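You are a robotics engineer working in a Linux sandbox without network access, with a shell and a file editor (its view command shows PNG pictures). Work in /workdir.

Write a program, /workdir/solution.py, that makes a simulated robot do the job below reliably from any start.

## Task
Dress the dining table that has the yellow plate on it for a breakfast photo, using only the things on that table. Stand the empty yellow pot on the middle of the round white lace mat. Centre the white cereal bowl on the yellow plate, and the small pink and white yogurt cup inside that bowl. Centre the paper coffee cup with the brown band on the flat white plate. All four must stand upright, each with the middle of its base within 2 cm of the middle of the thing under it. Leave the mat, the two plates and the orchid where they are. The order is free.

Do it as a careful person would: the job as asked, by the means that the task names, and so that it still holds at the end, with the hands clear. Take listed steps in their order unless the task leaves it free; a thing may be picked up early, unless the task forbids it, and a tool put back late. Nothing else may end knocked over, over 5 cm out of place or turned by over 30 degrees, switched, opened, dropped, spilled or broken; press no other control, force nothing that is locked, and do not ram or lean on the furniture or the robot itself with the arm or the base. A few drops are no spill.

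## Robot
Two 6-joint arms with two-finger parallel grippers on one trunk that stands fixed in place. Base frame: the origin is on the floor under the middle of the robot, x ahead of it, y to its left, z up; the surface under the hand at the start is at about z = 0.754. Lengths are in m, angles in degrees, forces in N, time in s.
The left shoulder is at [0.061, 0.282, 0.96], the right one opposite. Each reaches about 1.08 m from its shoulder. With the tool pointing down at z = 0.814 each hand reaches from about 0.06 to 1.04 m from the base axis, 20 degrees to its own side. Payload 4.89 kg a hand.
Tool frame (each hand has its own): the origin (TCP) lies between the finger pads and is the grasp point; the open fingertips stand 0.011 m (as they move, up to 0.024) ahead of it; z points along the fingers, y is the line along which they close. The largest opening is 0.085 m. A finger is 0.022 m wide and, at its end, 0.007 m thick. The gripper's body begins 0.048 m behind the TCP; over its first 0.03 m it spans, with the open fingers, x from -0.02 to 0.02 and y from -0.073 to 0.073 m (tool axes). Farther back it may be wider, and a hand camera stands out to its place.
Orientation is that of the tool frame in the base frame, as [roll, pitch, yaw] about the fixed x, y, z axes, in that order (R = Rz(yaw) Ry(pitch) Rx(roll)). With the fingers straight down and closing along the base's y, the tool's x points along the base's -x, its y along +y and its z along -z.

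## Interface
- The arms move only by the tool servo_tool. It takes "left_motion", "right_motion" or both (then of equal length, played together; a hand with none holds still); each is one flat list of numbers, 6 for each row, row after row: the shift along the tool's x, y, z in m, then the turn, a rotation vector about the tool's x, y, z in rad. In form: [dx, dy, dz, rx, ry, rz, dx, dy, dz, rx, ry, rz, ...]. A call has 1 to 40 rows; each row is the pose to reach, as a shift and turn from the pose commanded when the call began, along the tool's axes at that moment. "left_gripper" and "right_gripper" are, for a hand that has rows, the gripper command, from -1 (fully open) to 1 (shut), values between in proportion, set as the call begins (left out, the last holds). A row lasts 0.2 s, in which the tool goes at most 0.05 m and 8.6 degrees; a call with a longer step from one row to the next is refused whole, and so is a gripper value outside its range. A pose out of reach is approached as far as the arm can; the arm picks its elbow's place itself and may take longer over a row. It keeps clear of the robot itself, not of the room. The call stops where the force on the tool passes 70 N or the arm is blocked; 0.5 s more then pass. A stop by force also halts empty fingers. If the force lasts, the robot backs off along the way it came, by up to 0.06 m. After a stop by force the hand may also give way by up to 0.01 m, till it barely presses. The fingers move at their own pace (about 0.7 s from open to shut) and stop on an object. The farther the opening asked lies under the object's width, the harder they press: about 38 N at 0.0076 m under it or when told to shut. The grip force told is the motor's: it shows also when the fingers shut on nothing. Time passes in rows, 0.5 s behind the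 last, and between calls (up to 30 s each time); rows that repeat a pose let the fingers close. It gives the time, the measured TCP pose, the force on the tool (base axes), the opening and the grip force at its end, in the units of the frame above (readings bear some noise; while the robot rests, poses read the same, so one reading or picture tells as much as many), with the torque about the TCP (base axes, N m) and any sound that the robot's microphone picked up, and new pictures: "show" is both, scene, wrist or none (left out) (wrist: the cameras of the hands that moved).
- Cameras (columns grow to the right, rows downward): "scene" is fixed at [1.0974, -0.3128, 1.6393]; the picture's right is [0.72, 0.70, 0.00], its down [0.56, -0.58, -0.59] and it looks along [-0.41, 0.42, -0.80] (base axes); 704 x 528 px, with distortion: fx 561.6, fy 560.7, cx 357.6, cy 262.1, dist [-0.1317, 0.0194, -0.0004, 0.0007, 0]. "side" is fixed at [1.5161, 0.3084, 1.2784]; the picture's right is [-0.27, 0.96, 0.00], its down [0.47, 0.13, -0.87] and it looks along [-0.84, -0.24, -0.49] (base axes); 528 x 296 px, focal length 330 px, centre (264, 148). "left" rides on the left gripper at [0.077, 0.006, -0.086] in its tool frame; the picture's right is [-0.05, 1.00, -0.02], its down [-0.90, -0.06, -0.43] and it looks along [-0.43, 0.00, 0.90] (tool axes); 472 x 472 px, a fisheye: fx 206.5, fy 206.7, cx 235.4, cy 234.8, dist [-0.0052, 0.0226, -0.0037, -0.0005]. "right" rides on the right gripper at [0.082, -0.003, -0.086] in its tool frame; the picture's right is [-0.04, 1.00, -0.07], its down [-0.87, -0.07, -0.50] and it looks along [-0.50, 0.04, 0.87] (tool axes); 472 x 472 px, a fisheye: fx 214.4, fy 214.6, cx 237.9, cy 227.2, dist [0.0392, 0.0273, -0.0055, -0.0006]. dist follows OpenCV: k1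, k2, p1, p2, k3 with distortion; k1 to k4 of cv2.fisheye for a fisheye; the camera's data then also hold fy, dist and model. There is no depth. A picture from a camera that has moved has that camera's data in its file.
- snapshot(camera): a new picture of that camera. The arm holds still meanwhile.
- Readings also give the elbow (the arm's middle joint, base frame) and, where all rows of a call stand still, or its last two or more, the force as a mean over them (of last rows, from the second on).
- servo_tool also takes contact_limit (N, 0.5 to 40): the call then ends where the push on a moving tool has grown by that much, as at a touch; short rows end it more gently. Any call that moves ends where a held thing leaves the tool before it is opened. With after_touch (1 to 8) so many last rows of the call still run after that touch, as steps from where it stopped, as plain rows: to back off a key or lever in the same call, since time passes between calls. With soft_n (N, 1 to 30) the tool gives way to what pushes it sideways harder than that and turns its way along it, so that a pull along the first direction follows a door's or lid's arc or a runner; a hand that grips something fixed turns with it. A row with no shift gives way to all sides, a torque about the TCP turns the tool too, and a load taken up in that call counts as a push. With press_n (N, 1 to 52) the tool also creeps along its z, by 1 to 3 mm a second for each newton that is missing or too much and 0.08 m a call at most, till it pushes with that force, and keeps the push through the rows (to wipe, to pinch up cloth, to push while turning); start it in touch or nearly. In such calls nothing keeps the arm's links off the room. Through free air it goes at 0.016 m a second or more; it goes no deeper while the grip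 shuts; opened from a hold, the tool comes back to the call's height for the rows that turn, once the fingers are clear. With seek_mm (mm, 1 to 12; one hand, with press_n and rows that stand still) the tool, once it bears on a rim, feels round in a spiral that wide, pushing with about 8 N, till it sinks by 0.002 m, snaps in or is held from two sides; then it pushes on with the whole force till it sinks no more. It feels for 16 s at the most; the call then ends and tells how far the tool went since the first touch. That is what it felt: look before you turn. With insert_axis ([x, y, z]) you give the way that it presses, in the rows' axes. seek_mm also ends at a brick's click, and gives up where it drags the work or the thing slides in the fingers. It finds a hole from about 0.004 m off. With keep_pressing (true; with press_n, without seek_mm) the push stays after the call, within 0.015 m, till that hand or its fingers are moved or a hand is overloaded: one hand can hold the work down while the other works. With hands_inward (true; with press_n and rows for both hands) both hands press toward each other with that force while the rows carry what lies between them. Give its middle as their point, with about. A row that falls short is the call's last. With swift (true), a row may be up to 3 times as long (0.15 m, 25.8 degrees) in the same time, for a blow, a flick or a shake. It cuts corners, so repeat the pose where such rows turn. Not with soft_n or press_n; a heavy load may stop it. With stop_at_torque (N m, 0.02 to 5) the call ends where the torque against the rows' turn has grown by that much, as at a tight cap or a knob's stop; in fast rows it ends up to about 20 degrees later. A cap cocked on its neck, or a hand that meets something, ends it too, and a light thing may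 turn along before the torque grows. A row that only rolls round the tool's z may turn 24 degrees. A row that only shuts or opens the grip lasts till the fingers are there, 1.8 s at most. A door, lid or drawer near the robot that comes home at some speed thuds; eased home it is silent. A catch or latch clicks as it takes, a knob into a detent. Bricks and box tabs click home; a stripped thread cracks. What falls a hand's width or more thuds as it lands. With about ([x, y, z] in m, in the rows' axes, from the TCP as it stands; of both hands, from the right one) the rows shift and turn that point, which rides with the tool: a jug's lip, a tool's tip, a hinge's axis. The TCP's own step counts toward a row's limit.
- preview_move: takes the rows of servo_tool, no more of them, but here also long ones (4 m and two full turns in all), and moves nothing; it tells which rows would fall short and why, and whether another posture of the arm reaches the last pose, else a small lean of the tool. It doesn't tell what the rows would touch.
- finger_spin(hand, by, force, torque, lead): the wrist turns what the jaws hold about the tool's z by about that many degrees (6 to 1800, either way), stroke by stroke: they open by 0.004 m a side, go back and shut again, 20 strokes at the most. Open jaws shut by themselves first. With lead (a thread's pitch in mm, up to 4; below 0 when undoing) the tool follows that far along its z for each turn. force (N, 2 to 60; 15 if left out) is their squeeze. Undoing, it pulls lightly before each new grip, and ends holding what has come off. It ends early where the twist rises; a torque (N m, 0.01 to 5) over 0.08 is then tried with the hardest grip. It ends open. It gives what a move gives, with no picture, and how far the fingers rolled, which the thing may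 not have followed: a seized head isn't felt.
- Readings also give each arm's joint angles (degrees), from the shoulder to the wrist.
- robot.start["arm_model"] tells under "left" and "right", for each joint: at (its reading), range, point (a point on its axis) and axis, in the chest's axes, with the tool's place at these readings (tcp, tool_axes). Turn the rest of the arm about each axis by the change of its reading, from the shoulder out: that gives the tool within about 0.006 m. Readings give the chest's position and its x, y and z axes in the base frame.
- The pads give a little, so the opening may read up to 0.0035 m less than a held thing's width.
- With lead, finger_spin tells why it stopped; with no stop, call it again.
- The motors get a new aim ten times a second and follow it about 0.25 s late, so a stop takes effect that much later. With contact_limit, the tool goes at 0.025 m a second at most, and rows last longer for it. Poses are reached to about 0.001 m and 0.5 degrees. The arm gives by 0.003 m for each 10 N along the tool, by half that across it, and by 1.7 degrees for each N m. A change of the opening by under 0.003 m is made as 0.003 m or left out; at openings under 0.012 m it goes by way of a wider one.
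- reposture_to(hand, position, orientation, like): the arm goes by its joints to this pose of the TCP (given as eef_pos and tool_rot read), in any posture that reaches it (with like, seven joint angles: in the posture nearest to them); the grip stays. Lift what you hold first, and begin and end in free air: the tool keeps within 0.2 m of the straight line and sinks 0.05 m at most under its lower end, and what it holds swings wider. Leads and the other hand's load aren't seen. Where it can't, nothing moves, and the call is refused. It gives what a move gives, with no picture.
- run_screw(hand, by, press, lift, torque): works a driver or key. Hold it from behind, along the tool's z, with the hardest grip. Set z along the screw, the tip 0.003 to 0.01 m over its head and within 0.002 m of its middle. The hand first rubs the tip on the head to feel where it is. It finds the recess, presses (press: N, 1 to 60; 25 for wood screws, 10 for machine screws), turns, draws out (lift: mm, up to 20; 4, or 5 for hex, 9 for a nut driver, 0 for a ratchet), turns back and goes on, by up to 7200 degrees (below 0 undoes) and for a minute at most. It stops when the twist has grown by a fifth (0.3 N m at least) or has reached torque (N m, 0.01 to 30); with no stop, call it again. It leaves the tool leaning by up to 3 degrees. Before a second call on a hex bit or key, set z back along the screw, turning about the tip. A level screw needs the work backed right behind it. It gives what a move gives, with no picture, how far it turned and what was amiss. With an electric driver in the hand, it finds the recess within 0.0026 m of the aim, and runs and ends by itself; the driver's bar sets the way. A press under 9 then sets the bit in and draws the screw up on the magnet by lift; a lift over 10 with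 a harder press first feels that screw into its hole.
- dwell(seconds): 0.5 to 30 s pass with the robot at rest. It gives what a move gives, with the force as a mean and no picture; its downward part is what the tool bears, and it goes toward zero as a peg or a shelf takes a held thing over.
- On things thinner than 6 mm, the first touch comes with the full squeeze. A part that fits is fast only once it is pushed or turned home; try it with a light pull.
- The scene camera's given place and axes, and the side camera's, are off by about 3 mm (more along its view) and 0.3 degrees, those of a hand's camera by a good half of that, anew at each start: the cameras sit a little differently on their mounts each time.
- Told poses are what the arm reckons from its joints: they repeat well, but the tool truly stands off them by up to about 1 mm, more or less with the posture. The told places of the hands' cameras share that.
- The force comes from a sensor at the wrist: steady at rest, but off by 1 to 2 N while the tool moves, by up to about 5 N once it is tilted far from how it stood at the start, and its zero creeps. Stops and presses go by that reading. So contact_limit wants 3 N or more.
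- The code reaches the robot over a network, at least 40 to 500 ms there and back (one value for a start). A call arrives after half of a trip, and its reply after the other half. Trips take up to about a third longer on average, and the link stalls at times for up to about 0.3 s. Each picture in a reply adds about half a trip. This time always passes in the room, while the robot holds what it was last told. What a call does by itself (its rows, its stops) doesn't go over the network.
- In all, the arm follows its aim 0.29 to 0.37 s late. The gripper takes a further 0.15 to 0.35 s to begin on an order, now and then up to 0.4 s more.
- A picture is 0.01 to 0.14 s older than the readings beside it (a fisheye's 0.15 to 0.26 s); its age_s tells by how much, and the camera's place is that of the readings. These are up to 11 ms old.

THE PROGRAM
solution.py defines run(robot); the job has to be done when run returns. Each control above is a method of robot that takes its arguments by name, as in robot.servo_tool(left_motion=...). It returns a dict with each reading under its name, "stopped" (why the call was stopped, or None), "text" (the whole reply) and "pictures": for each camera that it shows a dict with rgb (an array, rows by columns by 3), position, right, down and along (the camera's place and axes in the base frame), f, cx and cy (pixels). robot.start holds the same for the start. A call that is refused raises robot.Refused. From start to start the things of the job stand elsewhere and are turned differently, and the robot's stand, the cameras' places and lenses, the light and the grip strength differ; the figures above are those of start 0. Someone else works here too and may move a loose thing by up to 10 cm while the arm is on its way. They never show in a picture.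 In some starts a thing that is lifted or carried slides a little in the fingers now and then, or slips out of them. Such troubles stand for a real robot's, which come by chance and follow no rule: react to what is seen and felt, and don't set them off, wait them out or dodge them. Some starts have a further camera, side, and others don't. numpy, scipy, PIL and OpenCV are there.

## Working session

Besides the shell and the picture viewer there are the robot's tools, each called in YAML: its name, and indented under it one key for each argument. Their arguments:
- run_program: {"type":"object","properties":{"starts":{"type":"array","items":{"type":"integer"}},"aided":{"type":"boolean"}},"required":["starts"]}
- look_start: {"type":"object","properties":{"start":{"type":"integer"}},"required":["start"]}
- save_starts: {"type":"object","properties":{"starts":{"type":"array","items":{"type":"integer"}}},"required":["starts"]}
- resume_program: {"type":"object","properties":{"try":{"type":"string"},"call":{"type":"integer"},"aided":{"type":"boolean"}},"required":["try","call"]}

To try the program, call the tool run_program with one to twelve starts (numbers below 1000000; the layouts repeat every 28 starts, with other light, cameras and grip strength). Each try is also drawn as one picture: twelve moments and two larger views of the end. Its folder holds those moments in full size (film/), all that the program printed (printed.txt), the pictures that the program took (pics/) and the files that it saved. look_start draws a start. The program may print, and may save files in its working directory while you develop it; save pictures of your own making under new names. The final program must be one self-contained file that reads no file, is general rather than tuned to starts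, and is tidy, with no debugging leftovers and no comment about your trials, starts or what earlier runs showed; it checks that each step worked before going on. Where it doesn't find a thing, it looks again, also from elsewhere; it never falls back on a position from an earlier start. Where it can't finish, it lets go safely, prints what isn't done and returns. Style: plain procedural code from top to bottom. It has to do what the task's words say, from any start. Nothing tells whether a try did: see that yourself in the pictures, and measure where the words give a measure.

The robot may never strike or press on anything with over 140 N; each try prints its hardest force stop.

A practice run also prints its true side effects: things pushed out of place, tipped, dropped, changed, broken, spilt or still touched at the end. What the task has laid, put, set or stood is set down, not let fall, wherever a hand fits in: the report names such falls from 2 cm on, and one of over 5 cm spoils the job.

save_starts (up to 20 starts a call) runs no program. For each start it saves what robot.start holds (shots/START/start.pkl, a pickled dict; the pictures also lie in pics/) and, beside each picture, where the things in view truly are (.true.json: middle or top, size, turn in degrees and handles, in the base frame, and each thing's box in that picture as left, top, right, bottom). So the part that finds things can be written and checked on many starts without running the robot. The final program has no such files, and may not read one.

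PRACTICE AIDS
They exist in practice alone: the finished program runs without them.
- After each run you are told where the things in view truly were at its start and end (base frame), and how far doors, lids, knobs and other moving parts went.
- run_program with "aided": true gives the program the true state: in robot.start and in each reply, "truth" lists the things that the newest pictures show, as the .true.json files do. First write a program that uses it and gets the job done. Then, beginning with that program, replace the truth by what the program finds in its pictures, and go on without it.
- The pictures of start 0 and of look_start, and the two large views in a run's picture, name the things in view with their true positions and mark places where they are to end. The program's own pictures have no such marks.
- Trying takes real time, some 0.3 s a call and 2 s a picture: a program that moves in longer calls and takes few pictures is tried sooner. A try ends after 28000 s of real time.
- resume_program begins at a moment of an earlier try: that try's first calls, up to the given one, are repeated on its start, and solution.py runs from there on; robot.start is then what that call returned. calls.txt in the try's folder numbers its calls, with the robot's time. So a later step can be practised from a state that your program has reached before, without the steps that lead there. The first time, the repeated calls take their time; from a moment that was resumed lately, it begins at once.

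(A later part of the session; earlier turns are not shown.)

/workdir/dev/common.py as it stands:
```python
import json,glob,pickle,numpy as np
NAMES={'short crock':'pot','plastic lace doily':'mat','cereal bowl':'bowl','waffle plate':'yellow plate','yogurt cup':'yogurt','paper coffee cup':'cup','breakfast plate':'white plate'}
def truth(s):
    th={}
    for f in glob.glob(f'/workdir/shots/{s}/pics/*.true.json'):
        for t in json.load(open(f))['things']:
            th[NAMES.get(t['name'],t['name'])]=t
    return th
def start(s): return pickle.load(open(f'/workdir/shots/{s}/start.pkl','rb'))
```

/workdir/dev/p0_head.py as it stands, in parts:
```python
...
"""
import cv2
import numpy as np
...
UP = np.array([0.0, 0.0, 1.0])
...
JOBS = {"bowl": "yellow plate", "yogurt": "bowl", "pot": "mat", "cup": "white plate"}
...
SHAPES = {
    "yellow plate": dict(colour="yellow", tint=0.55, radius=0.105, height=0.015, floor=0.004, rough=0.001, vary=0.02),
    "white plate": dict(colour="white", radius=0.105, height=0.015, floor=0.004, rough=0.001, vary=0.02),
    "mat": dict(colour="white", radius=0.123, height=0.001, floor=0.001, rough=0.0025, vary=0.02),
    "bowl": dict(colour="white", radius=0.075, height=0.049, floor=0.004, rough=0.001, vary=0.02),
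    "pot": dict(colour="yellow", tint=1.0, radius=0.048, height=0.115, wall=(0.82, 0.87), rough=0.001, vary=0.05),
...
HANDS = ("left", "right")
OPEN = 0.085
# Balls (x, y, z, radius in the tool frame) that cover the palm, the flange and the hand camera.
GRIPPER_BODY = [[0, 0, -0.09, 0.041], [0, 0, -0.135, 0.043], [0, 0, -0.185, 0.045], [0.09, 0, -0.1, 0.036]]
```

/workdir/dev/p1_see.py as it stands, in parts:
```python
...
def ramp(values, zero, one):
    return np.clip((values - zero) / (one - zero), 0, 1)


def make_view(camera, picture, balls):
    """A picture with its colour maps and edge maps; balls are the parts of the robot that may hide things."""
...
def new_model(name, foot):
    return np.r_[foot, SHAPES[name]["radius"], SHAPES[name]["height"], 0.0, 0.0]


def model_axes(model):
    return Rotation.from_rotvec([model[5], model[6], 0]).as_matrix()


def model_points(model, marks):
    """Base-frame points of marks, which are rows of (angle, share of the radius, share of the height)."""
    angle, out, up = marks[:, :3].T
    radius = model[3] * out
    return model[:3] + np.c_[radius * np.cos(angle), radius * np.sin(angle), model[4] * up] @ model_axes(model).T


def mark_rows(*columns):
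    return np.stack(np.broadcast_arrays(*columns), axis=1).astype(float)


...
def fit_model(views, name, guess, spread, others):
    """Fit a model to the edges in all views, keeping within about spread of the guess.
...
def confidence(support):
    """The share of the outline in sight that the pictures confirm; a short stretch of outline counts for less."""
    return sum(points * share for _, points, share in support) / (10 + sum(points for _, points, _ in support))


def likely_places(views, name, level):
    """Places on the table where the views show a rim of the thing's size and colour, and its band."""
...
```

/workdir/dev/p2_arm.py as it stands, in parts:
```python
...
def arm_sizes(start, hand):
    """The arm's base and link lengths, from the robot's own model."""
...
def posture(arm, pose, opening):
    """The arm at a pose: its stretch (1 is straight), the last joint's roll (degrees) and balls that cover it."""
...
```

View /workdir/dev/v.png

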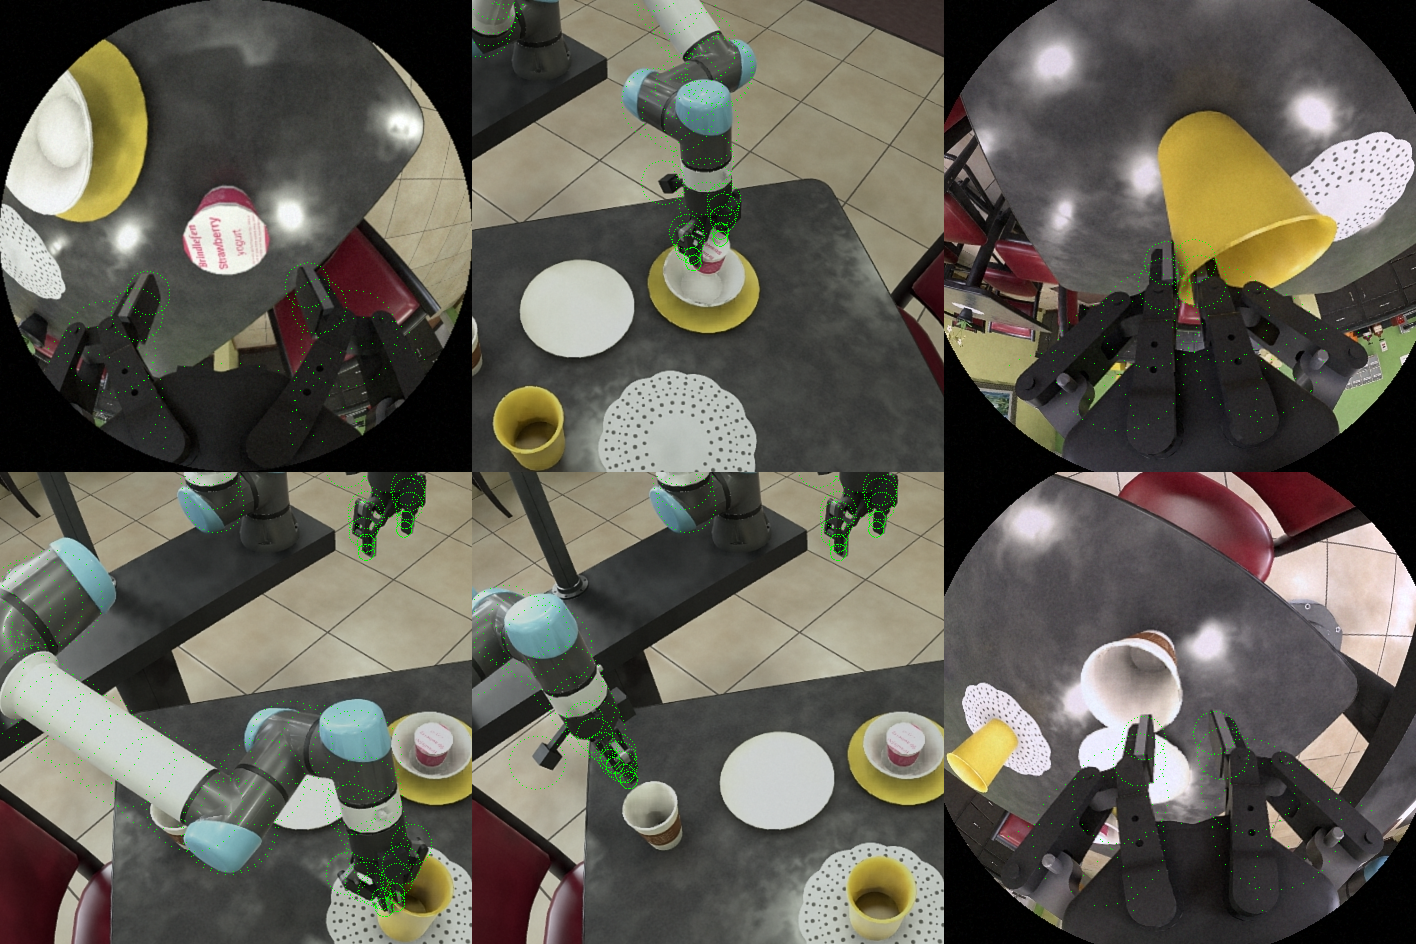

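```bash
cd /workdir; sed -i 's/\[0.09, 0, -0.1, 0.036\]/[0.088, 0, -0.1, 0.028]/' dev/p0_head.py
cat >> dev/p0_head.py <<'E'

# lean: slant of the pinched wall (degrees). out: the grasp point's share of the rim's radius. depth: its way under the rim.
GRIPS = {
    "bowl": dict(lean=40, out=0.86, depth=0.008, opening=0.035),
    "pot": dict(lean=10, out=0.88, depth=0.008, opening=0.035),
    "cup": dict(lean=8, out=0.90, depth=0.006, opening=0.035),
    "yogurt": dict(lean=0, out=0.0, depth=0.008, opening=OPEN),
}
SOFT_GRIP = 7.0  # N, enough to carry the yogurt
SEEN = 0.5  # confidence from which a thing counts as seen
CENTRED = 0.012  # m, leaves room for the cameras' error within the 2 cm asked
UPRIGHT = np.radians(8)
E
cat > dev/p3_do.py <<'E'


def tool_pose(state, hand):
    now = state["now"]
    return np.array(now[hand + "_eef_pos"]), Rotation.from_euler("xyz", now[hand + "_tool_rot"], degrees=True).as_matrix()


def robot_balls(state):
    return np.vstack([posture(state["arms"][hand], tool_pose(state, hand), state["now"][hand + "_opening"])[2]
                      for hand in HANDS])


def wrist_roll(state, hand, pose):
    return posture(state["arms"][hand], pose, OPEN)[1]


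def shifted(pose, shift):
    return pose[0] + shift, pose[1]


def between(first, last, share):
    turn = Rotation.from_matrix(first[1].T @ last[1]).as_rotvec()
    return first[0] + share * (last[0] - first[0]), first[1] @ Rotation.from_rotvec(share * turn).as_matrix()


def carried(model, before, after):
    """A held thing's model once the tool has gone from one pose to another."""
    swing = after[1] @ before[1].T
    axis = swing @ model_axes(model)[:, 2]
    tilt = np.cross(UP, axis) / np.sinc(np.arccos(np.clip(axis[2], -0.999, 1)) / np.pi)
    return np.r_[after[0] + swing @ (model[:3] - before[0]), model[3:5], tilt[:2]]


# ---------------------------------------------------------------- keeping track of the things

def look(state, hands):
    """New views from the fixed cameras and from those of some hands."""
    balls = robot_balls(state)
    return [make_view(camera, state["robot"].snapshot(camera=camera)["pictures"][camera], balls)
            for camera in state["fixed"] + list(hands)]


def other_models(state, *names):
    return [model for name, model in state["things"].items() if name not in names]


def fit_standing(state, views, name, place):
    """Fit a thing that stands near a place, on the table or on whatever lies there. Gives confidence and model."""
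    shape = SHAPES[name]
    level, doubt, tilt = state["table"], state["table doubt"], 0.002
    for under, model in state["things"].items():
        away = np.linalg.norm(model[:2] - place[:2])
        if name in JOBS and under != name and "floor" in SHAPES[under] and away < model[3] + 0.7 * shape["radius"]:
            level = max(level, model[2] + SHAPES[under]["floor"])
            if away > 0.2 * model[3]:
                doubt, tilt = 0.006, 0.15
    spread = np.r_[0.03, 0.03, doubt, shape["radius"] * shape["vary"], shape["height"] * shape["vary"], tilt, tilt]
    model, support = fit_model(views, name, new_model(name, np.r_[place[:2], level]), spread, other_models(state, name))
    return confidence(support), model


def update(state, views, names=tuple(SHAPES)):
    """Find things in the views, where they were or else anywhere, and note which of them are not seen."""
    for name in names:
        fits = [fit_standing(state, views, name, state["things"][name])] if name in state["things"] else []
        if not fits or fits[0][0] < 0.75:
            fits += [fit_standing(state, views, name, place) for place in likely_places(views, name, state["table"])]
        sure, model = max(fits, key=lambda fit: fit[0])
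        state["seen"][name] = sure >= SEEN
        if sure >= SEEN:
            state["things"][name] = model


def survey(state, views):
    """Find all things, and the table's height from their feet."""
    update(state, views)
    update(state, views)
    if len(state["things"]) >= 3:
        state["table"] = np.median([model[2] for model in state["things"].values()])
        state["table doubt"] = 0.002


def in_place(state, name):
    if name not in state["things"] or JOBS[name] not in state["things"]:
        return False
    model, under = state["things"][name], state["things"][JOBS[name]]
    return np.linalg.norm(model[:2] - under[:2]) < CENTRED and np.linalg.norm(model[5:]) < UPRIGHT


# ---------------------------------------------------------------- planning

def clearance(state, balls, models):
    """The least gap between balls and the table or the models, taken as solid cylinders."""
    gaps = [balls[:, 2] - state["table"]]
    for model in models:
        x, y, z = ((balls[:, :3] - model[:3]) @ model_axes(model)).T
        gaps.append(np.hypot(np.maximum(np.hypot(x, y) - model[3], 0), z - np.clip(z, 0, model[4])))
    return (np.min(gaps, axis=0) - balls[:, 3]).min()


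def way_in(state, pose):
    """The poses by which the hand comes to a thing and leaves it: one above all things, one just off the thing."""
    near = shifted(pose, -0.06 * pose[1][:, 2])
    return shifted(near, UP * max(0.04, state["table"] + 0.2 - near[0][2])), near


def strain(state, hand, name, pose):
    """How awkward it is to take or leave a thing at a pose; infinite where it is out of reach or too tight."""
    worst = 0.0
    for step in (pose,) + way_in(state, pose):
        stretch, roll, balls = posture(state["arms"][hand], step, GRIPS[name]["opening"])
        if not 0.38 < stretch < 0.993 or abs(roll) > 160 or step[1][2, 2] > -0.4:
            return np.inf
        gap = clearance(state, balls, other_models(state, name, JOBS[name]))
        if gap < 0.002:
            return np.inf
        worst = max(worst, 2 * ramp(stretch, 0.9, 1.0) ** 2 + ramp(stretch, 0.55, 0.38) ** 2
                    + 3 * ramp(gap, 0.035, 0.0) ** 2 + 0.3 * (roll / 160) ** 2)
    return worst


def grasp_pose(name, model, around, pitch, flip):
    """The tool's pose on a thing: at an angle around its rim, and pitched about the line on which the fingers close."""
    grip = GRIPS[name]
    axes = Rotation.from_euler("ZYZYZ", [around, 180 + grip["lean"], 90, pitch, flip], degrees=True).as_matrix()
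    mark = np.array([[np.radians(around), grip["out"], 1 - grip["depth"] / model[4]]])
    return model_points(model, mark)[0], model_axes(model) @ axes


def plan_release(state, hand, name, pose):
    """The easiest tool pose that stands a thing, held at pose, upright on the middle of its base. Gives cost and pose."""
    model = state["things"][name]
    goal = state["things"][JOBS[name]][:3] + UP * SHAPES[JOBS[name]]["floor"]
    best = (np.inf, None)
    for turn in range(-105, 106, 15):
        swing = Rotation.from_euler("z", turn, degrees=True).as_matrix() @ model_axes(model).T
        release = (goal + swing @ (pose[0] - model[:3]), swing @ pose[1])
        cost = strain(state, hand, name, release) + abs(turn) / 200
        if cost < best[0] and abs(wrist_roll(state, hand, release) - wrist_roll(state, hand, pose)) < 140:
            best = (cost, release)
    return best


def plan_grasp(state, name):
    """The hand and the grasp (around, pitch, flip) that suit both ends of the way best, or None."""
    options = []
    for hand in HANDS:
        for grasp in itertools.product(range(0, 360, 15), range(-50, 51, 10), (0, 180)):
            pose = grasp_pose(name, state["things"][name], *grasp)
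            cost = strain(state, hand, name, pose) + (grasp[1] / 40) ** 2
            cost += sum(abs((grasp[0] - around + 180) % 360 - 180) < 25 for around in state["missed"][name])
            options.append((cost, hand, grasp, pose))
    least, best = np.inf, None
    for cost, hand, grasp, pose in sorted(options, key=lambda option: option[0]):
        if cost >= least:
            break
        cost += plan_release(state, hand, name, pose)[0]
        if cost < least:
            least, best = cost, (hand, grasp)
    return best


def carry_height(state, hand, name, release):
    """The lowest TCP height at which the arm and what it holds pass clear of everything on the way."""
    pose = tool_pose(state, hand)
    around = np.linspace(0, 2 * np.pi, 16, endpoint=False)
    hull = np.vstack([mark_rows(around, 0.85, 0), mark_rows(around, 1, 1)])
    height = release[0][2] + 0.02
    for share in np.linspace(0, 1, 15):
        place, axes = between(pose, release, share)
        while height < state["table"] + 0.3:
            step = (np.r_[place[:2], height], axes)
            load = np.c_[model_points(carried(state["things"][name], pose, step), hull), np.zeros(len(hull))]
            balls = posture(state["arms"][hand], step, state["now"][hand + "_opening"])[2]
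            if clearance(state, np.vstack([balls, load]), other_models(state, name)) > 0.015:
                break
            height += 0.003
    return height


# ---------------------------------------------------------------- moving

def move(state, hand, goal, speed=0.2, **options):
    """Take the tool straight to a pose, easing in and out. Tells whether it got there without a stop."""
    pose = tool_pose(state, hand)
    shift, turn = (goal[0] - pose[0]) @ pose[1], Rotation.from_matrix(pose[1].T @ goal[1]).as_rotvec()
    count = 2 + int(1.5 * max(np.linalg.norm(shift), 0.3 * np.linalg.norm(turn)) / (0.2 * speed))
    if count > 39:
        return move(state, hand, between(pose, goal, 0.5), speed, **options) and move(state, hand, goal, speed, **options)
    share = np.r_[np.arange(1, count + 1) / count, 1]
    rows = np.outer(share ** 2 * (3 - 2 * share), np.r_[shift, turn])
    state["now"] = state["robot"].servo_tool(**{hand + "_motion": rows.ravel().tolist()}, **options)
    return not state["now"]["stopped"] and np.linalg.norm(tool_pose(state, hand)[0] - goal[0]) < 0.01


def set_fingers(state, hand, opening):
    state["asked"] = opening
    state["now"] = state["robot"].servo_tool(**{hand + "_motion": [0.0] * 18, hand + "_gripper": 1 - 2 * opening / OPEN})


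def travel(state, hand, goal):
    """Take the empty hand to a pose above all things, turning the wrist the way that its joint allows."""
    pose = tool_pose(state, hand)
    if pose[0][2] < state["table"] + 0.18:
        move(state, hand, shifted(pose, UP * (state["table"] + 0.2 - pose[0][2])), 0.12)
        pose = tool_pose(state, hand)
    first, last = wrist_roll(state, hand, pose), wrist_roll(state, hand, goal)
    if abs(first - last) > 90:
        middle = ((pose[0] + goal[0]) / 2, DOWN)
        roll = Rotation.from_euler("z", (first + last) / 2 - wrist_roll(state, hand, middle), degrees=True)
        move(state, hand, (middle[0], DOWN @ roll.as_matrix()))
    return move(state, hand, goal)


def park(state, hand):
    """Take a hand to its own side, out of the other's way."""
    base = state["arms"][hand]["base"]
    place = np.array([base[0] + 0.42, 1.15 * base[1], state["table"] + 0.33])
    if np.linalg.norm(tool_pose(state, hand)[0] - place) > 0.02:
        travel(state, hand, (place, DOWN))


def make_room(state, hand):
    park(state, HANDS[1 - HANDS.index(hand)])


def look_from(state, hand, heading, distance):
    """Views with one hand held high over the table, on a heading (rad) and at a distance from its arm's base."""
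    place = state["arms"][hand]["base"][:2] + np.clip(distance, 0.55, 0.85) * np.array([np.cos(heading), np.sin(heading)])
    axes = Rotation.from_euler("yz", [np.radians(-20), heading]).as_matrix() @ DOWN
    make_room(state, hand)
    travel(state, hand, (np.r_[place, state["table"] + 0.27], axes))
    return look(state, [hand])


def seek(state, name):
    """Look from other places for a thing that is not seen: first where it last was, then all over the table."""
    stands = [(hand, heading * way, 0.7) for heading in (-0.3, 0.3) for hand, way in zip(HANDS, (1, -1))]
    if name in state["things"]:
        ways = {hand: (state["things"][name][:2] - state["arms"][hand]["base"][:2]) for hand in HANDS}
        hand = min(HANDS, key=lambda hand: np.linalg.norm(ways[hand]))
        x, y = ways[hand]
        stands = [(hand, np.arctan2(y, x) + aside, np.hypot(x, y) - 0.06) for aside in (-0.12, 0.18)] + stands
    for stand in stands:
        if state["seen"][name]:
            break
        update(state, look_from(state, *stand))
    return state["seen"][name]


# ---------------------------------------------------------------- taking, carrying, setting down

def holding(state, hand):
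    """Whether something keeps the fingers wider than they were told."""
    return state["now"][hand + "_opening"] > state["asked"] + 0.001 and state["now"][hand + "_grip_force"] > 2


def squeeze(state, hand, name):
    """Shut the fingers on a rim, or step by step round a whole thing until they hold it lightly."""
    if GRIPS[name]["out"]:
        set_fingers(state, hand, 0.0)
        return holding(state, hand) and state["now"][hand + "_opening"] < 0.025
    for opening in 2 * state["things"][name][3] - 0.0031 * np.arange(7):
        set_fingers(state, hand, float(opening))
        if state["now"][hand + "_grip_force"] > SOFT_GRIP:
            break
    return holding(state, hand)


def let_go(state, hand, name):
    """Open the fingers and draw the hand back and up."""
    set_fingers(state, hand, GRIPS[name]["opening"])
    state["held"] = None
    above, near = way_in(state, tool_pose(state, hand))
    move(state, hand, near, 0.08)
    move(state, hand, above)


def take(state, hand, name, grasp):
    """Come to a thing, looking at it afresh at each stage, and grip it. Tells whether it is held."""
    planned = state["things"][name]
    make_room(state, hand)
    set_fingers(state, hand, GRIPS[name]["opening"])
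    for stage, go in enumerate((travel, move)):
        if not go(state, hand, way_in(state, grasp_pose(name, state["things"][name], *grasp))[stage]):
            return False
        update(state, look(state, [hand]))
        pose = grasp_pose(name, state["things"][name], *grasp)
        moved = np.linalg.norm(state["things"][name][:2] - planned[:2]) > 0.015
        if moved or not state["seen"][name] or np.isinf(strain(state, hand, name, pose)):
            return False
    aimed = state["things"][name]
    if move(state, hand, pose, 0.06, contact_limit=5):
        update(state, look(state, [hand]), [name])
        if state["seen"][name] and np.linalg.norm(state["things"][name][:2] - aimed[:2]) < 0.008:
            state["held"] = (hand, name)
            if squeeze(state, hand, name):
                return True
    state["missed"][name].append(grasp[0])
    let_go(state, hand, name)
    return False


def move_held(state, hand, name, goal, speed, **options):
    """Move with a thing in the hand, and its model along with it."""
    before = tool_pose(state, hand)
    arrived = move(state, hand, goal, speed, **options)
    state["things"][name] = carried(state["things"][name], before, tool_pose(state, hand))
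    return arrived and holding(state, hand)


def carry_over(state, hand, name, release):
    """Carry the held thing, no higher than it needs to go, to above a pose."""
    height = carry_height(state, hand, name, release)
    place, axes = tool_pose(state, hand)
    if height > place[2] + 0.003 and not move_held(state, hand, name, (np.r_[place[:2], height], axes), 0.1):
        return False
    return move_held(state, hand, name, (np.r_[release[0][:2], height], release[1]), 0.12)


def deliver(state, hand, name):
    """Lift the held thing and bring it over its base, seeing how it sits in the fingers and where the base is now.

    Gives the pose at which to set it down, or None.
    """
    if not move_held(state, hand, name, shifted(tool_pose(state, hand), 0.018 * UP), 0.05):
        return None
    for _ in range(5):
        views = look(state, [hand])
        spread = np.array([0.01, 0.01, 0.01, 0.0002, 0.0005, 0.12, 0.12])
        model, support = fit_model(views, name, state["things"][name], spread, other_models(state, name))
        if confidence(support) >= SEEN:
            state["things"][name] = model
        update(state, views, [other for other in SHAPES if other != name])
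        release = plan_release(state, hand, name, tool_pose(state, hand))[1]
        close = np.linalg.norm(state["things"][name][:2] - state["things"][JOBS[name]][:2]) < CENTRED
        if release is None or not carry_over(state, hand, name, release):
            return None
        if close:
            return release
    return None


def lower(state, hand, name, release):
    """Lower the held thing until it bears; a touch well above the expected height has to show twice."""
    for _ in range(2):
        goal = shifted(tool_pose(state, hand), UP * (release[0][2] - 0.01 - tool_pose(state, hand)[0][2]))
        move_held(state, hand, name, goal, 0.025, contact_limit=4)
        if tool_pose(state, hand)[0][2] < release[0][2] + 0.006 or not holding(state, hand):
            break


def put_in_place(state, name):
    """One go at standing a thing on its base. It ends with the hand empty and a look at the outcome."""
    plan = plan_grasp(state, name)
    if plan is None:
        update(state, look(state, HANDS))
        return
    hand, grasp = plan
    if take(state, hand, name, grasp):
        origin = tool_pose(state, hand)
        release = deliver(state, hand, name)
        if release is None and holding(state, hand):
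            carry_over(state, hand, name, origin)
        if holding(state, hand):
            lower(state, hand, name, release or origin)
        let_go(state, hand, name)
    update(state, look(state, [hand]))


def dress_table(state):
    """Work through the jobs, clear the hands, check the whole table, and go over it again if need be."""
    for _ in range(3):
        for name, under in JOBS.items():
            for _ in range(4):
                if not (seek(state, name) and seek(state, under)) or in_place(state, name):
                    break
                put_in_place(state, name)
        for hand in HANDS:
            park(state, hand)
        update(state, look(state, HANDS))
        if all(state["seen"].values()) and all(in_place(state, name) for name in JOBS):
            break


def run(robot):
    start = robot.start
    state = {"robot": robot, "now": start, "arms": {hand: arm_sizes(start, hand) for hand in HANDS},
             "fixed": [camera for camera in start["pictures"] if camera not in HANDS],
             "table": 0.754, "table doubt": 0.01, "things": {}, "seen": {}, "missed": {name: [] for name in JOBS},
             "asked": OPEN, "held": None}
    survey(state, [make_view(camera, picture, robot_balls(state)) for camera, picture in start["pictures"].items()])
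    dress_table(state)
    undone = [name for name in JOBS if not in_place(state, name)]
    for name in undone:
        print(f"Not done: the {name} does not stand on the middle of the {JOBS[name]}.")
    if not undone:
        print("The table is dressed.")
E
sed -i 's/^import cv2/import itertools\n\nimport cv2/; s/^UP = .*/&\nDOWN = np.diag([-1.0, 1.0, -1.0])  # the tool'"'"'s axes with the fingers straight down/' dev/p0_head.py
cat > dev/p9_debug.py <<'E'


# ---- practice only
import pickle as _pk, time as _time
_N={'short crock':'pot','plastic lace doily':'mat','cereal bowl':'bowl','waffle plate':'yellow plate','yogurt cup':'yogurt','paper coffee cup':'cup','breakfast plate':'white plate'}
_T={}; _LOG=[]; _L=[]; _EV=[]; _C={}
def _p(*a): _L.append(' '.join(str(x) for x in a))
def _ev(*a): _p('**',*a); _EV.append(' '.join(str(x) for x in a))
def _truth(r):
    for t in r.get('truth') or []: _T[_N.get(t['name'],t['name'])]=t
def _keep(state,views):
    _LOG.append(dict(truth=dict(_T),state=_pk.loads(_pk.dumps({k:(v if k!='now' else {a:b for a,b in v.items() if a!='pictures'}) for k,v in state.items() if k!='robot'})),
        pics={v['camera']:dict({k:v[k] for k in('position','right','down','along','f','fy','cx','cy','dist','model') if k in v},png=cv2.imencode('.png',v['rgb'])[1]) for v in views}))
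def look(state,hands):
    balls=robot_balls(state); views=[]
    for c in state['fixed']+list(hands):
        r=state['robot'].snapshot(camera=c); _truth(r); views.append(make_view(c,r['pictures'][c],balls))
    _keep(state,views); _p('look',len(_LOG)-1,hands)
    return views
def _wrap(name,after,before=None):
    f=globals()[name]
    def g(*a,**k):
        b=before(*a,**k) if before else None
        r=f(*a,**k); after(r,b,*a,**k); return r
    globals()[name]=g
def _upd(r,b,state,views,*a,**k):
    out=[]
    for n in SHAPES:
        m=state['things'].get(n)
        if m is None: out.append(n+':none'); continue
        s=f"{n[:4]}{'' if state['seen'][n] else '?'}:{_C.pop(n,-1):.2f}"
        if n in _T:
            e=(m[:3]+model_axes(m)[:,2]*m[4]/2-_T[n]['centre'])*1000
            s+='(%.0f,%.0f,%.0f)'%tuple(e)
            if _T[n]['tilt']>1 or np.linalg.norm(m[5:])>.03: s+='t%.0f/%d'%(np.degrees(np.linalg.norm(m[5:])),_T[n]['tilt'])
            if np.linalg.norm(e)>9 and state['seen'][n]: _ev('look',len(_LOG)-1,'off',s)
        if n in b and np.linalg.norm(b[n][:2]-m[:2])>.012: _ev('look',len(_LOG)-1,n,'moved',np.round((m-b[n])[:2],3))
        out.append(s)
    _p('   ',*out)
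_wrap('update',_upd,lambda state,*a,**k:dict(state['things']))
_wrap('fit_model',lambda r,b,views,name,*a:_C.__setitem__(name,max(_C.get(name,0),confidence(r[1]))))
def _mv(r,b,state,hand,goal,*a,**k):
    n=state['now']; _p('  move',hand,r,'t',n['clock'],np.round(goal[0],3),'err',np.round((tool_pose(state,hand)[0]-goal[0])*1000),'F',n[hand+'_force'],'op',n[hand+'_opening'],n[hand+'_grip_force'],(n['stopped'] or '')[:90])
    if not r and not (k.get('contact_limit') and state['held'] and 'force on' in (n['stopped'] or '')): _ev('t',n['clock'],'move failed',(n['stopped'] or 'short')[:130])
_wrap('move',_mv)
_wrap('set_fingers',lambda r,b,state,hand,o:_p('  fingers',hand,round(o,4),state['now'][hand+'_opening'],state['now'][hand+'_grip_force'],state['now'][hand+'_force'],state['now']['stopped'] or ''))
_wrap('plan_grasp',lambda r,b,state,name:_ev(name,*( (r[0][0],r[1]) if r else (None,))))
_wrap('look_from',lambda r,b,state,*a:_ev('look_from',[n for n in SHAPES if not state['seen'].get(n)]))
_wrap('survey',lambda r,b,state,views:_p('table',state['table']),lambda state,views:_keep(state,views))
_run=run
def run(robot):
    _truth(robot.start); t=_time.process_time()
    try: _run(robot)
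    finally:
        _pk.dump(_LOG,open('log.pkl','wb')); open('trace.txt','w').write('\n'.join(_L)+'\n')
        print(' | '.join(_EV)[:1200],'| cpu %.0f'%(_time.process_time()-t))
E
cat > dev/build.sh <<'E'
cd /workdir; cat dev/p0_head.py dev/p1_see.py dev/p2_arm.py dev/p3_do.py > dev/clean.py; cat dev/clean.py "$@" > solution.py; python3 -c "import solution"; rm -rf __pycache__
E
sh dev/build.sh dev/p9_debug.py
cat > dev/t_plan.py <<'E'
import sys,time; sys.path.insert(0,'dev')
from common import *
from clean import *
for s in range(0,28,2):
    st=start(s); th=truth(s)
    state={"now": st, "arms": {hand: arm_sizes(st, hand) for hand in HANDS},"table": 0.754, "table doubt": 0.01, "things": {}, "seen": {}, "missed": {name: [] for name in JOBS}}
    survey(state, [make_view(camera, picture, robot_balls(state)) for camera, picture in st["pictures"].items()])
    out=[f"{s} dz {1000*(state['table']-th['mat']['foot_top_z'][0]):.1f} err {max(1000*np.linalg.norm(state['things'][n][:2]-th[n]['centre'][:2]) for n in SHAPES):.0f}"]
    t=time.time()
    for n in JOBS:
        h,g=plan_grasp(state,n); p=grasp_pose(n,state['things'][n],*g); c,r=plan_release(state,h,n,p)
        a,b=posture(state['arms'][h],p,.03),posture(state['arms'][h],r,.03)
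        out.append(f"{h[0]}{g} {strain(state,h,n,p):.1f}+{c:.1f} s{a[0]:.2f}/{b[0]:.2f} r{a[1]:.0f}/{b[1]:.0f}")
        state['things'][n]=carried(state['things'][n],p,r)
    print(' | '.join(out),round(time.time()-t))
p=grasp_pose('bowl',new_model('bowl',[1,0,0]),180,0,0); print(p[0],p[1].round(2))
m=(np.array([.6,.3,1]),DOWN); print(wrist_roll(state,'left',m),wrist_roll(state,'left',(m[0],DOWN@Rotation.from_euler('z',30,degrees=True).as_matrix())))
E
export OMP_NUM_THREADS=1; python3 dev/t_plan.py
```

```text
Traceback (most recent call last):
  File "/workdir/dev/t_plan.py", line 11, in <module>
    h,g=plan_grasp(state,n); p=grasp_pose(n,state['things'][n],*g); c,r=plan_release(state,h,n,p)
        ~~~~~~~~~~^^^^^^^^^
  File "/workdir/dev/clean.py", line 466, in plan_grasp
    pose = grasp_pose(name, state["things"][name], *grasp)
  File "/workdir/dev/clean.py", line 442, in grasp_pose
    axes = Rotation.from_euler("ZYZYZ", [around, 180 + grip["lean"], 90, pitch, flip], degrees=True).as_matrix()
           ~~~~~~~~~~~~~~~~~~~^^^^^^^^^^^^^^^^^^^^^^^^^^^^^^^^^^^^^^^^^^^^^^^^^^^^^^^^^^^^^^^^^^^^^^
  File "scipy/spatial/transform/_rotation.pyx", line 1413, in scipy.spatial.transform._rotation.Rotation.from_euler
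ValueError: Expected axis specification to be a non-empty string of upto 3 characters, got ZYZYZ
```

```bash
cd /workdir; python3 - <<'E'
s=open('dev/p3_do.py').read()
s=s.replace('''    axes = Rotation.from_euler("ZYZYZ", [around, 180 + grip["lean"], 90, pitch, flip], degrees=True).as_matrix()
''','''    along_wall = Rotation.from_euler("ZYZ", [around, 180 + grip["lean"], 90], degrees=True)
    axes = (along_wall * Rotation.from_euler("YZ", [pitch, flip], degrees=True)).as_matrix()
''')
open('dev/p3_do.py','w').write(s)
E
sh dev/build.sh dev/p9_debug.py; export OMP_NUM_THREADS=1; python3 dev/t_plan.py
```

```text
0 dz -0.7 err 3 | l(210, 0, 180) 2.6+1.9 s0.91/0.64 r54/48 | l(90, -10, 0) 0.0+0.1 s0.84/0.74 r6/-7 | r(255, 20, 180) 0.0+0.0 s0.67/0.91 r19/29 | l(60, 0, 0) 0.0+0.0 s0.86/0.76 r-5/11 5
2 dz 1.0 err 4 | l(135, -10, 0) 2.6+1.9 s0.90/0.60 r-56/-56 | l(90, -10, 0) 0.0+0.1 s0.89/0.80 r2/-10 | r(255, 20, 180) 0.0+0.1 s0.68/0.92 r15/25 | r(105, 0, 0) 0.0+0.0 s0.59/0.79 r-4/12 4
4 dz -4.2 err 4 | l(300, 0, 180) 2.3+1.7 s0.82/0.56 r-7/-15 | l(135, 10, 0) 0.0+0.1 s0.69/0.56 r11/-2 | l(105, 0, 0) 0.0+0.0 s0.73/0.80 r-5/12 | l(315, 0, 180) 0.0+0.0 s0.69/0.53 r-57/-37 5
6 dz -1.0 err 4 | l(105, -10, 0) 2.5+1.8 s0.91/0.60 r-21/-18 | l(90, 0, 0) 0.1+0.1 s0.88/0.78 r2/-10 | r(255, 10, 180) 0.0+0.0 s0.66/0.89 r13/24 | l(60, 0, 0) 0.0+0.0 s0.86/0.75 r-9/7 5
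8 dz -4.0 err 4 | l(135, -10, 0) 2.6+1.7 s0.88/0.58 r-54/-53 | l(90, -10, 0) 0.0+0.1 s0.87/0.78 r4/-8 | r(255, 20, 180) 0.0+0.1 s0.68/0.92 r17/27 | r(105, 0, 0) 0.0+0.0 s0.60/0.81 r-1/14 4
10 dz -0.1 err 5 | l(135, -10, 0) 2.6+1.9 s0.88/0.58 r-49/-47 | l(90, -10, 0) 0.0+0.1 s0.88/0.76 r9/-3 | r(150, -30, 0) 0.0+0.3 s0.69/0.94 r-54/-44 | r(120, 0, 0) 0.0+0.0 s0.64/0.85 r-11/3 4
12 dz -1.3 err 3 | l(135, 0, 0) 2.7+1.9 s0.91/0.61 r-56/-55 | l(75, -10, 0) 0.0+0.1 s0.89/0.79 r14/1 | r(255, 10, 180) 0.0+0.0 s0.66/0.89 r8/20 | l(75, 0, 0) 0.0+0.0 s0.88/0.78 r-27/-10 4
14 dz -1.8 err 3 | l(300, 0, 180) 2.6+1.9 s0.85/0.60 r-13/-23 | l(135, 0, 0) 0.0+0.1 s0.63/0.51 r6/-10 | l(105, 0, 0) 0.0+0.0 s0.77/0.82 r-10/7 | l(285, 0, 180) 0.0+0.0 s0.72/0.54 r-33/-14 5
16 dz 0.8 err 2 | l(135, -20, 0) 2.7+2.1 s0.92/0.62 r-63/-64 | l(255, 20, 180) 0.0+0.1 s0.87/0.78 r13/2 | r(240, 10, 180) 0.0+0.0 s0.67/0.90 r24/35 | r(105, 0, 0) 0.0+0.0 s0.54/0.75 r-7/9 3
18 dz -0.4 err 6 | l(105, -10, 0) 2.6+2.0 s0.90/0.60 r-17/-13 | l(90, 0, 0) 0.0+0.1 s0.86/0.77 r6/-7 | r(240, 10, 180) 0.0+0.1 s0.68/0.92 r33/44 | l(60, 0, 0) 0.0+0.0 s0.84/0.74 r-6/11 5
20 dz -0.8 err 3 | l(135, 0, 0) 2.5+2.0 s0.91/0.60 r-52/-51 | l(90, -10, 0) 0.0+0.1 s0.89/0.79 r1/-11 | r(240, 10, 180) 0.0+0.1 s0.67/0.91 r28/39 | r(105, 0, 0) 0.0+0.0 s0.56/0.77 r-3/13 4
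22 dz -3.4 err 1 | l(150, 0, 0) 2.6+1.8 s0.92/0.62 r-72/-72 | l(75, -20, 0) 0.0+0.1 s0.87/0.77 r13/2 | r(240, 10, 180) 0.0+0.0 s0.66/0.90 r24/35 | r(105, 0, 0) 0.0+0.0 s0.54/0.75 r-7/10 3
24 dz -0.7 err 2 | l(210, 0, 180) 2.1+2.2 s0.89/0.63 r54/48 | l(90, 0, 0) 0.1+0.1 s0.88/0.78 r6/-6 | r(255, 20, 180) 0.0+0.0 s0.66/0.90 r19/29 | l(60, 0, 0) 0.0+0.0 s0.84/0.74 r-6/11 5
26 dz -2.7 err 5 | l(135, -20, 0) 2.7+1.8 s0.90/0.61 r-60/-59 | l(90, -20, 0) 0.0+0.0 s0.87/0.76 r2/-10 | r(255, 20, 180) 0.0+0.0 s0.67/0.91 r15/25 | r(105, 0, 0) 0.0+0.0 s0.59/0.80 r-2/13 3
[9.35500000e-01 7.89897185e-18 4.10000000e-02] [[ 0.   -0.77  0.64]
 [-1.   -0.   -0.  ]
 [ 0.   -0.64 -0.77]]
1.519893079734271 31.519893079734267
```

```bash
cd /workdir; python3 - <<'E'
s=open('dev/p3_do.py').read()
s=s.replace('''def clearance(state, balls, models):
    """The least gap between balls and the table or the models, taken as solid cylinders."""
    gaps = [balls[:, 2] - state["table"]]
''','''def clearance(balls, models):
    """The least gap between balls and the models, taken as solid cylinders."""
    gaps = [np.ones(len(balls))]
''').replace('clearance(state, ','clearance(').replace('''        if gap < 0.002:''','''        if gap < 0.0 or (balls[:, 2] - balls[:, 3]).min() < state["table"] - 0.004:''')
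open('dev/p3_do.py','w').write(s)
E
sh dev/build.sh dev/p9_debug.py
cat > /tmp/f.py <<'E'
import sys; sys.path.insert(0,'dev')
from common import *
from clean import *
L=pickle.load(open('runs/003_start0/log.pkl','rb'))
arms={h:arm_sizes(L[0][1],h) for h in HANDS}
np.set_printoptions(precision=4,suppress=True)
for tag,r in L:
    if tag.endswith('lift') or tag.endswith('over'):
        n=tag.split()[0]; t=[t for t in r['truth'] if NAMES[t['name']]==n][0]
        st=dict(now=r,arms=arms)
        views=[make_view(c,p,robot_balls(st)) for c,p in r['pictures'].items()]
        g=new_model(n,np.array(t['centre'])-UP*t['size'][2]/2)
        if n=='pot': g[3:5]=.0505,.12
        m,s=fit_model(views,n,g,np.array([.01,.01,.01,.0002,.0005,.12,.12]),[])
        print(tag,m[:3]+model_axes(m)[:,2]*m[4]/2-t['centre'],model_axes(m)[:,2],t['tilt'],s)
E
python3 /tmp/f.py
```

```text
bowl hover [ 0.0009 -0.0018 -0.0011] [-0.0119 -0.0003  0.9999] 0 [('scene', 72, np.float64(1.0)), ('left', 61, np.float64(1.0))]
bowl lift [-0.0018 -0.0006 -0.    ] [-0.0623  0.0864  0.9943] 6 [('scene', 61, np.float64(1.0)), ('left', 45, np.float64(1.0))]
bowl over [-0.0018 -0.0001 -0.    ] [-0.0638  0.0703  0.9955] 6 [('scene', 65, np.float64(1.0)), ('left', 45, np.float64(1.0))]
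yogurt hover [-0.0003 -0.0003  0.0006] [-0.0138 -0.0204  0.9997] 0 [('scene', 77, np.float64(0.8311688311688312)), ('left', 70, np.float64(0.8428571428571429))]
yogurt lift [-0.0003 -0.0012  0.0018] [-0.0015 -0.0111  0.9999] 0 [('scene', 47, np.float64(0.851063829787234)), ('left', 73, np.float64(0.9315068493150684))]
yogurt over [ 0.0005 -0.0005  0.0016] [-0.0042 -0.0098  0.9999] 0 [('scene', 42, np.float64(0.7619047619047619)), ('left', 73, np.float64(0.863013698630137))]Traceback (most recent call last):
  File "/tmp/f.py", line 9, in <module>
    n=tag.split()[0]; t=[t for t in r['truth'] if NAMES[t['name']]==n][0]
                                                  ~~~~~^^^^^^^^^^^
KeyError: 'artificial orchid'
```

```bash
cd /workdir; sed -i "s/NAMES\[t\['name'\]\]/NAMES.get(t['name'])/; s/tag.endswith('over')/False/" /tmp/f.py; cat >> /tmp/f.py <<'E'
print({t['name']:(t['centre'],t['size']) for tag,r in L for t in r['truth'] if t['name'] not in NAMES})
E
python3 /tmp/f.py | tail -3; sed -i 's/lean=40, out=0.86/lean=32, out=0.87/' dev/p0_head.py; sh dev/build.sh dev/p9_debug.py
```

```text
pot lift [-0.0008  0.002  -0.0004] [0.0513 0.1654 0.9849] 10 [('scene', 51, np.float64(0.8431372549019608)), ('right', 59, np.float64(0.7966101694915254))]
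cup lift [-0.0017 -0.0011  0.0006] [ 0.017  -0.0094  0.9998] 1 [('scene', 82, np.float64(0.8376582911828669)), ('right', 69, np.float64(0.8840579710144928))]
{'dining chair': ([0.554, -0.389, 0.419], [0.471, 0.535, 0.839]), 'artificial orchid': ([1.151, -0.217, 0.909], [0.18, 0.101, 0.309])}
```

run_program:
  starts: [1,4,16,30]
  aided: true

```text
start 1: the program ran to its end; ended at 220 s after 132 calls; force stops 0; side effects: none; picture: runs/007_start1/film.png
truly, at the start (base frame, m): short crock middle [0.787, -0.313, 0.817], turned -180.0 degrees; plastic lace doily middle [0.954, -0.167, 0.758], turned -180.0 degrees; cereal bowl middle [1.051, 0.09, 0.783], turned -180.0 degrees; waffle plate middle [0.807, 0.103, 0.766], turned -180.0 degrees; yogurt cup middle [0.93, 0.26, 0.789], turned -180.0 degrees; paper coffee cup middle [0.585, -0.295, 0.812], turned -180.0 degrees; breakfast plate middle [0.659, -0.087, 0.766], turned -180.0 degrees
truly, at the end (base frame, m): short crock middle [0.954, -0.169, 0.818], turned -175.0 degrees; plastic lace doily middle [0.953, -0.167, 0.758], turned -180.0 degrees; cereal bowl middle [0.805, 0.103, 0.787], turned 177.0 degrees; waffle plate middle [0.808, 0.103, 0.766], turned -180.0 degrees; yogurt cup middle [0.804, 0.103, 0.797], turned -180.0 degrees; paper coffee cup middle [0.659, -0.086, 0.816], turned 179.0 degrees; breakfast plate middle [0.66, -0.087, 0.766], turned -180.0 degrees
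The table is dressed.
bowl l (150, 0, 0) | look 1 off cup:0.87(2,-10,-5) | look 2 off pot:0.80(3,-9,-5) | look 2 off cup:0.89(4,-12,-5) | look 3 off pot:-1.00(3,-9,-5) | look 3 off cup:-1.00(4,-12,-5) | look 4 off pot:0.77(2,-9,-5) | look 4 off cup:0.86(2,-12,-5) | look 5 off pot:0.81(3,-9,-5) | look 5 off cup:0.88(2,-11,-5) | look 6 off pot:0.73(3,-9,-4) | look 6 off cup:0.89(2,-11,-5) | yogurt l (75, -10, 0) | look 7 off pot:0.83(4,-8,-4) | look 7 off cup:0.88(2,-11,-5) | look 8 off pot:0.76(3,-8,-4) | look 8 off cup:0.89(4,-12,-5) | look 9 off pot:-1.00(3,-8,-4) | look 9 off cup:-1.00(4,-12,-5) | look 10 off pot:0.77(3,-9,-5) | look 10 off cup:0.86(2,-12,-5) | look 11 off cup:0.88(2,-11,-5) | look 12 off cup:0.86(2,-11,-5) | pot r (240, 10, 180) | look 13 cup moved [-0.006  0.01 ] | look 13 off yogu:0.68(3,-8,-4) | look 14 off yogu:0.71(3,-8,-5) | look 15 off yogu:-1.00(3,-8,-5) | look 16 off cup:0.70(1,-11,-5) | look 16 cup moved [ 0.005 -0.011] | look 16 off yogu:0.71(3,-8,-5) | look 17 off cup:0.88(1,-10,-5) | look 17 off yogu:0.70(3,-8,-5) | look 18 off cup:0.87(2,-10,-5) | look 18 off yogu:0.70(3,-8,-4) | cup r (105, 0, 0) | look 19 off mat:0.90(3,-9,-4) | look 19 off pot:0.90(4,-8,-5) | look 19 | cpu 22

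start 4: the program ran to its end; ended at 194 s after 132 calls; force stops 0; side effects: none; picture: runs/007_start4/film.png
truly, at the start (base frame, m): short crock middle [0.776, 0.331, 0.818], turned -138.0 degrees; plastic lace doily middle [0.804, 0.551, 0.763], turned -138.0 degrees; cereal bowl middle [0.707, 0.808, 0.787], turned -138.0 degrees; waffle plate middle [0.516, 0.656, 0.771], turned -138.0 degrees; yogurt cup middle [0.504, 0.855, 0.794], turned -138.0 degrees; paper coffee cup middle [0.614, 0.211, 0.817], turned -138.0 degrees; breakfast plate middle [0.531, 0.416, 0.771], turned -138.0 degrees
truly, at the end (base frame, m): short crock middle [0.803, 0.551, 0.819], turned -131.0 degrees; plastic lace doily middle [0.804, 0.551, 0.763], turned -138.0 degrees; cereal bowl middle [0.515, 0.658, 0.791], turned -142.0 degrees; waffle plate middle [0.516, 0.656, 0.771], turned -138.0 degrees; yogurt cup middle [0.516, 0.659, 0.801], turned -137.0 degrees; paper coffee cup middle [0.53, 0.416, 0.821], turned -140.0 degrees; breakfast plate middle [0.531, 0.416, 0.771], turned -138.0 degrees
The table is dressed.
bowl l (300, 0, 180) | yogurt l (135, 10, 0) | pot l (105, 0, 0) | cup l (315, 0, 180) | cpu 26

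start 16: the program ran to its end; ended at 191 s after 147 calls; force stops 0; side effects: none; picture: runs/007_start16/film.png
truly, at the start (base frame, m): short crock middle [0.781, -0.313, 0.812], turned 178.0 degrees; plastic lace doily middle [0.953, -0.173, 0.751], turned 178.0 degrees; cereal bowl middle [1.06, 0.08, 0.776], turned 178.0 degrees; waffle plate middle [0.817, 0.102, 0.759], turned 178.0 degrees; yogurt cup middle [0.946, 0.255, 0.782], turned 178.0 degrees; paper coffee cup middle [0.581, -0.288, 0.805], turned 178.0 degrees; breakfast plate middle [0.662, -0.082, 0.759], turned 178.0 degrees
truly, at the end (base frame, m): short crock middle [0.954, -0.173, 0.813], turned -179.0 degrees; plastic lace doily middle [0.954, -0.173, 0.751], turned 178.0 degrees; cereal bowl middle [0.818, 0.101, 0.78], turned -180.0 degrees; waffle plate middle [0.817, 0.101, 0.759], turned 178.0 degrees; yogurt cup middle [0.818, 0.101, 0.79], turned 178.0 degrees; paper coffee cup middle [0.663, -0.081, 0.809], turned -178.0 degrees; breakfast plate middle [0.662, -0.082, 0.759], turned 178.0 degrees
The table is dressed.
bowl l (150, 0, 0) | look 2 bowl moved [0.056 0.049] | bowl l (165, 0, 0) | yogurt l (75, -20, 0) | pot r (240, 10, 180) | cup r (105, 0, 0) | cpu 22

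start 30: the program ran to its end; ended at 271 s after 199 calls; force stops 0; side effects: none; picture: runs/007_start30/film.png
truly, at the start (base frame, m): short crock middle [0.807, -0.26, 0.807], turned -177.0 degrees; plastic lace doily middle [0.969, -0.108, 0.753], turned -177.0 degrees; cereal bowl middle [1.057, 0.152, 0.778], turned -177.0 degrees; waffle plate middle [0.813, 0.156, 0.761], turned -177.0 degrees; yogurt cup middle [0.93, 0.318, 0.784], turned -177.0 degrees; paper coffee cup middle [0.605, -0.249, 0.807], turned -177.0 degrees; breakfast plate middle [0.672, -0.038, 0.761], turned -177.0 degrees
truly, at the end (base frame, m): short crock middle [0.969, -0.108, 0.808], turned -170.0 degrees; plastic lace doily middle [0.969, -0.107, 0.753], turned -177.0 degrees; cereal bowl middle [0.813, 0.156, 0.782], turned 177.0 degrees; waffle plate middle [0.813, 0.156, 0.761], turned -177.0 degrees; yogurt cup middle [0.812, 0.156, 0.792], turned 180.0 degrees; paper coffee cup middle [0.671, -0.038, 0.811], turned -179.0 degrees; breakfast plate middle [0.672, -0.038, 0.761], turned -177.0 degrees
The table is dressed.
bowl l (150, 0, 0) | yogurt l (90, -10, 0) | pot r (255, 20, 180) | cup r (105, 0, 0) | look_from ['yogurt'] | look_from ['yogurt'] | look_from ['yogurt'] | look_from ['yogurt'] | look_from ['yogurt'] | look_from ['yogurt'] | look_from ['yogurt'] | look_from ['yogurt'] | look_from ['yogurt'] | look_from ['yogurt'] | look_from ['yogurt'] | look_from ['yogurt'] | cpu 42
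```

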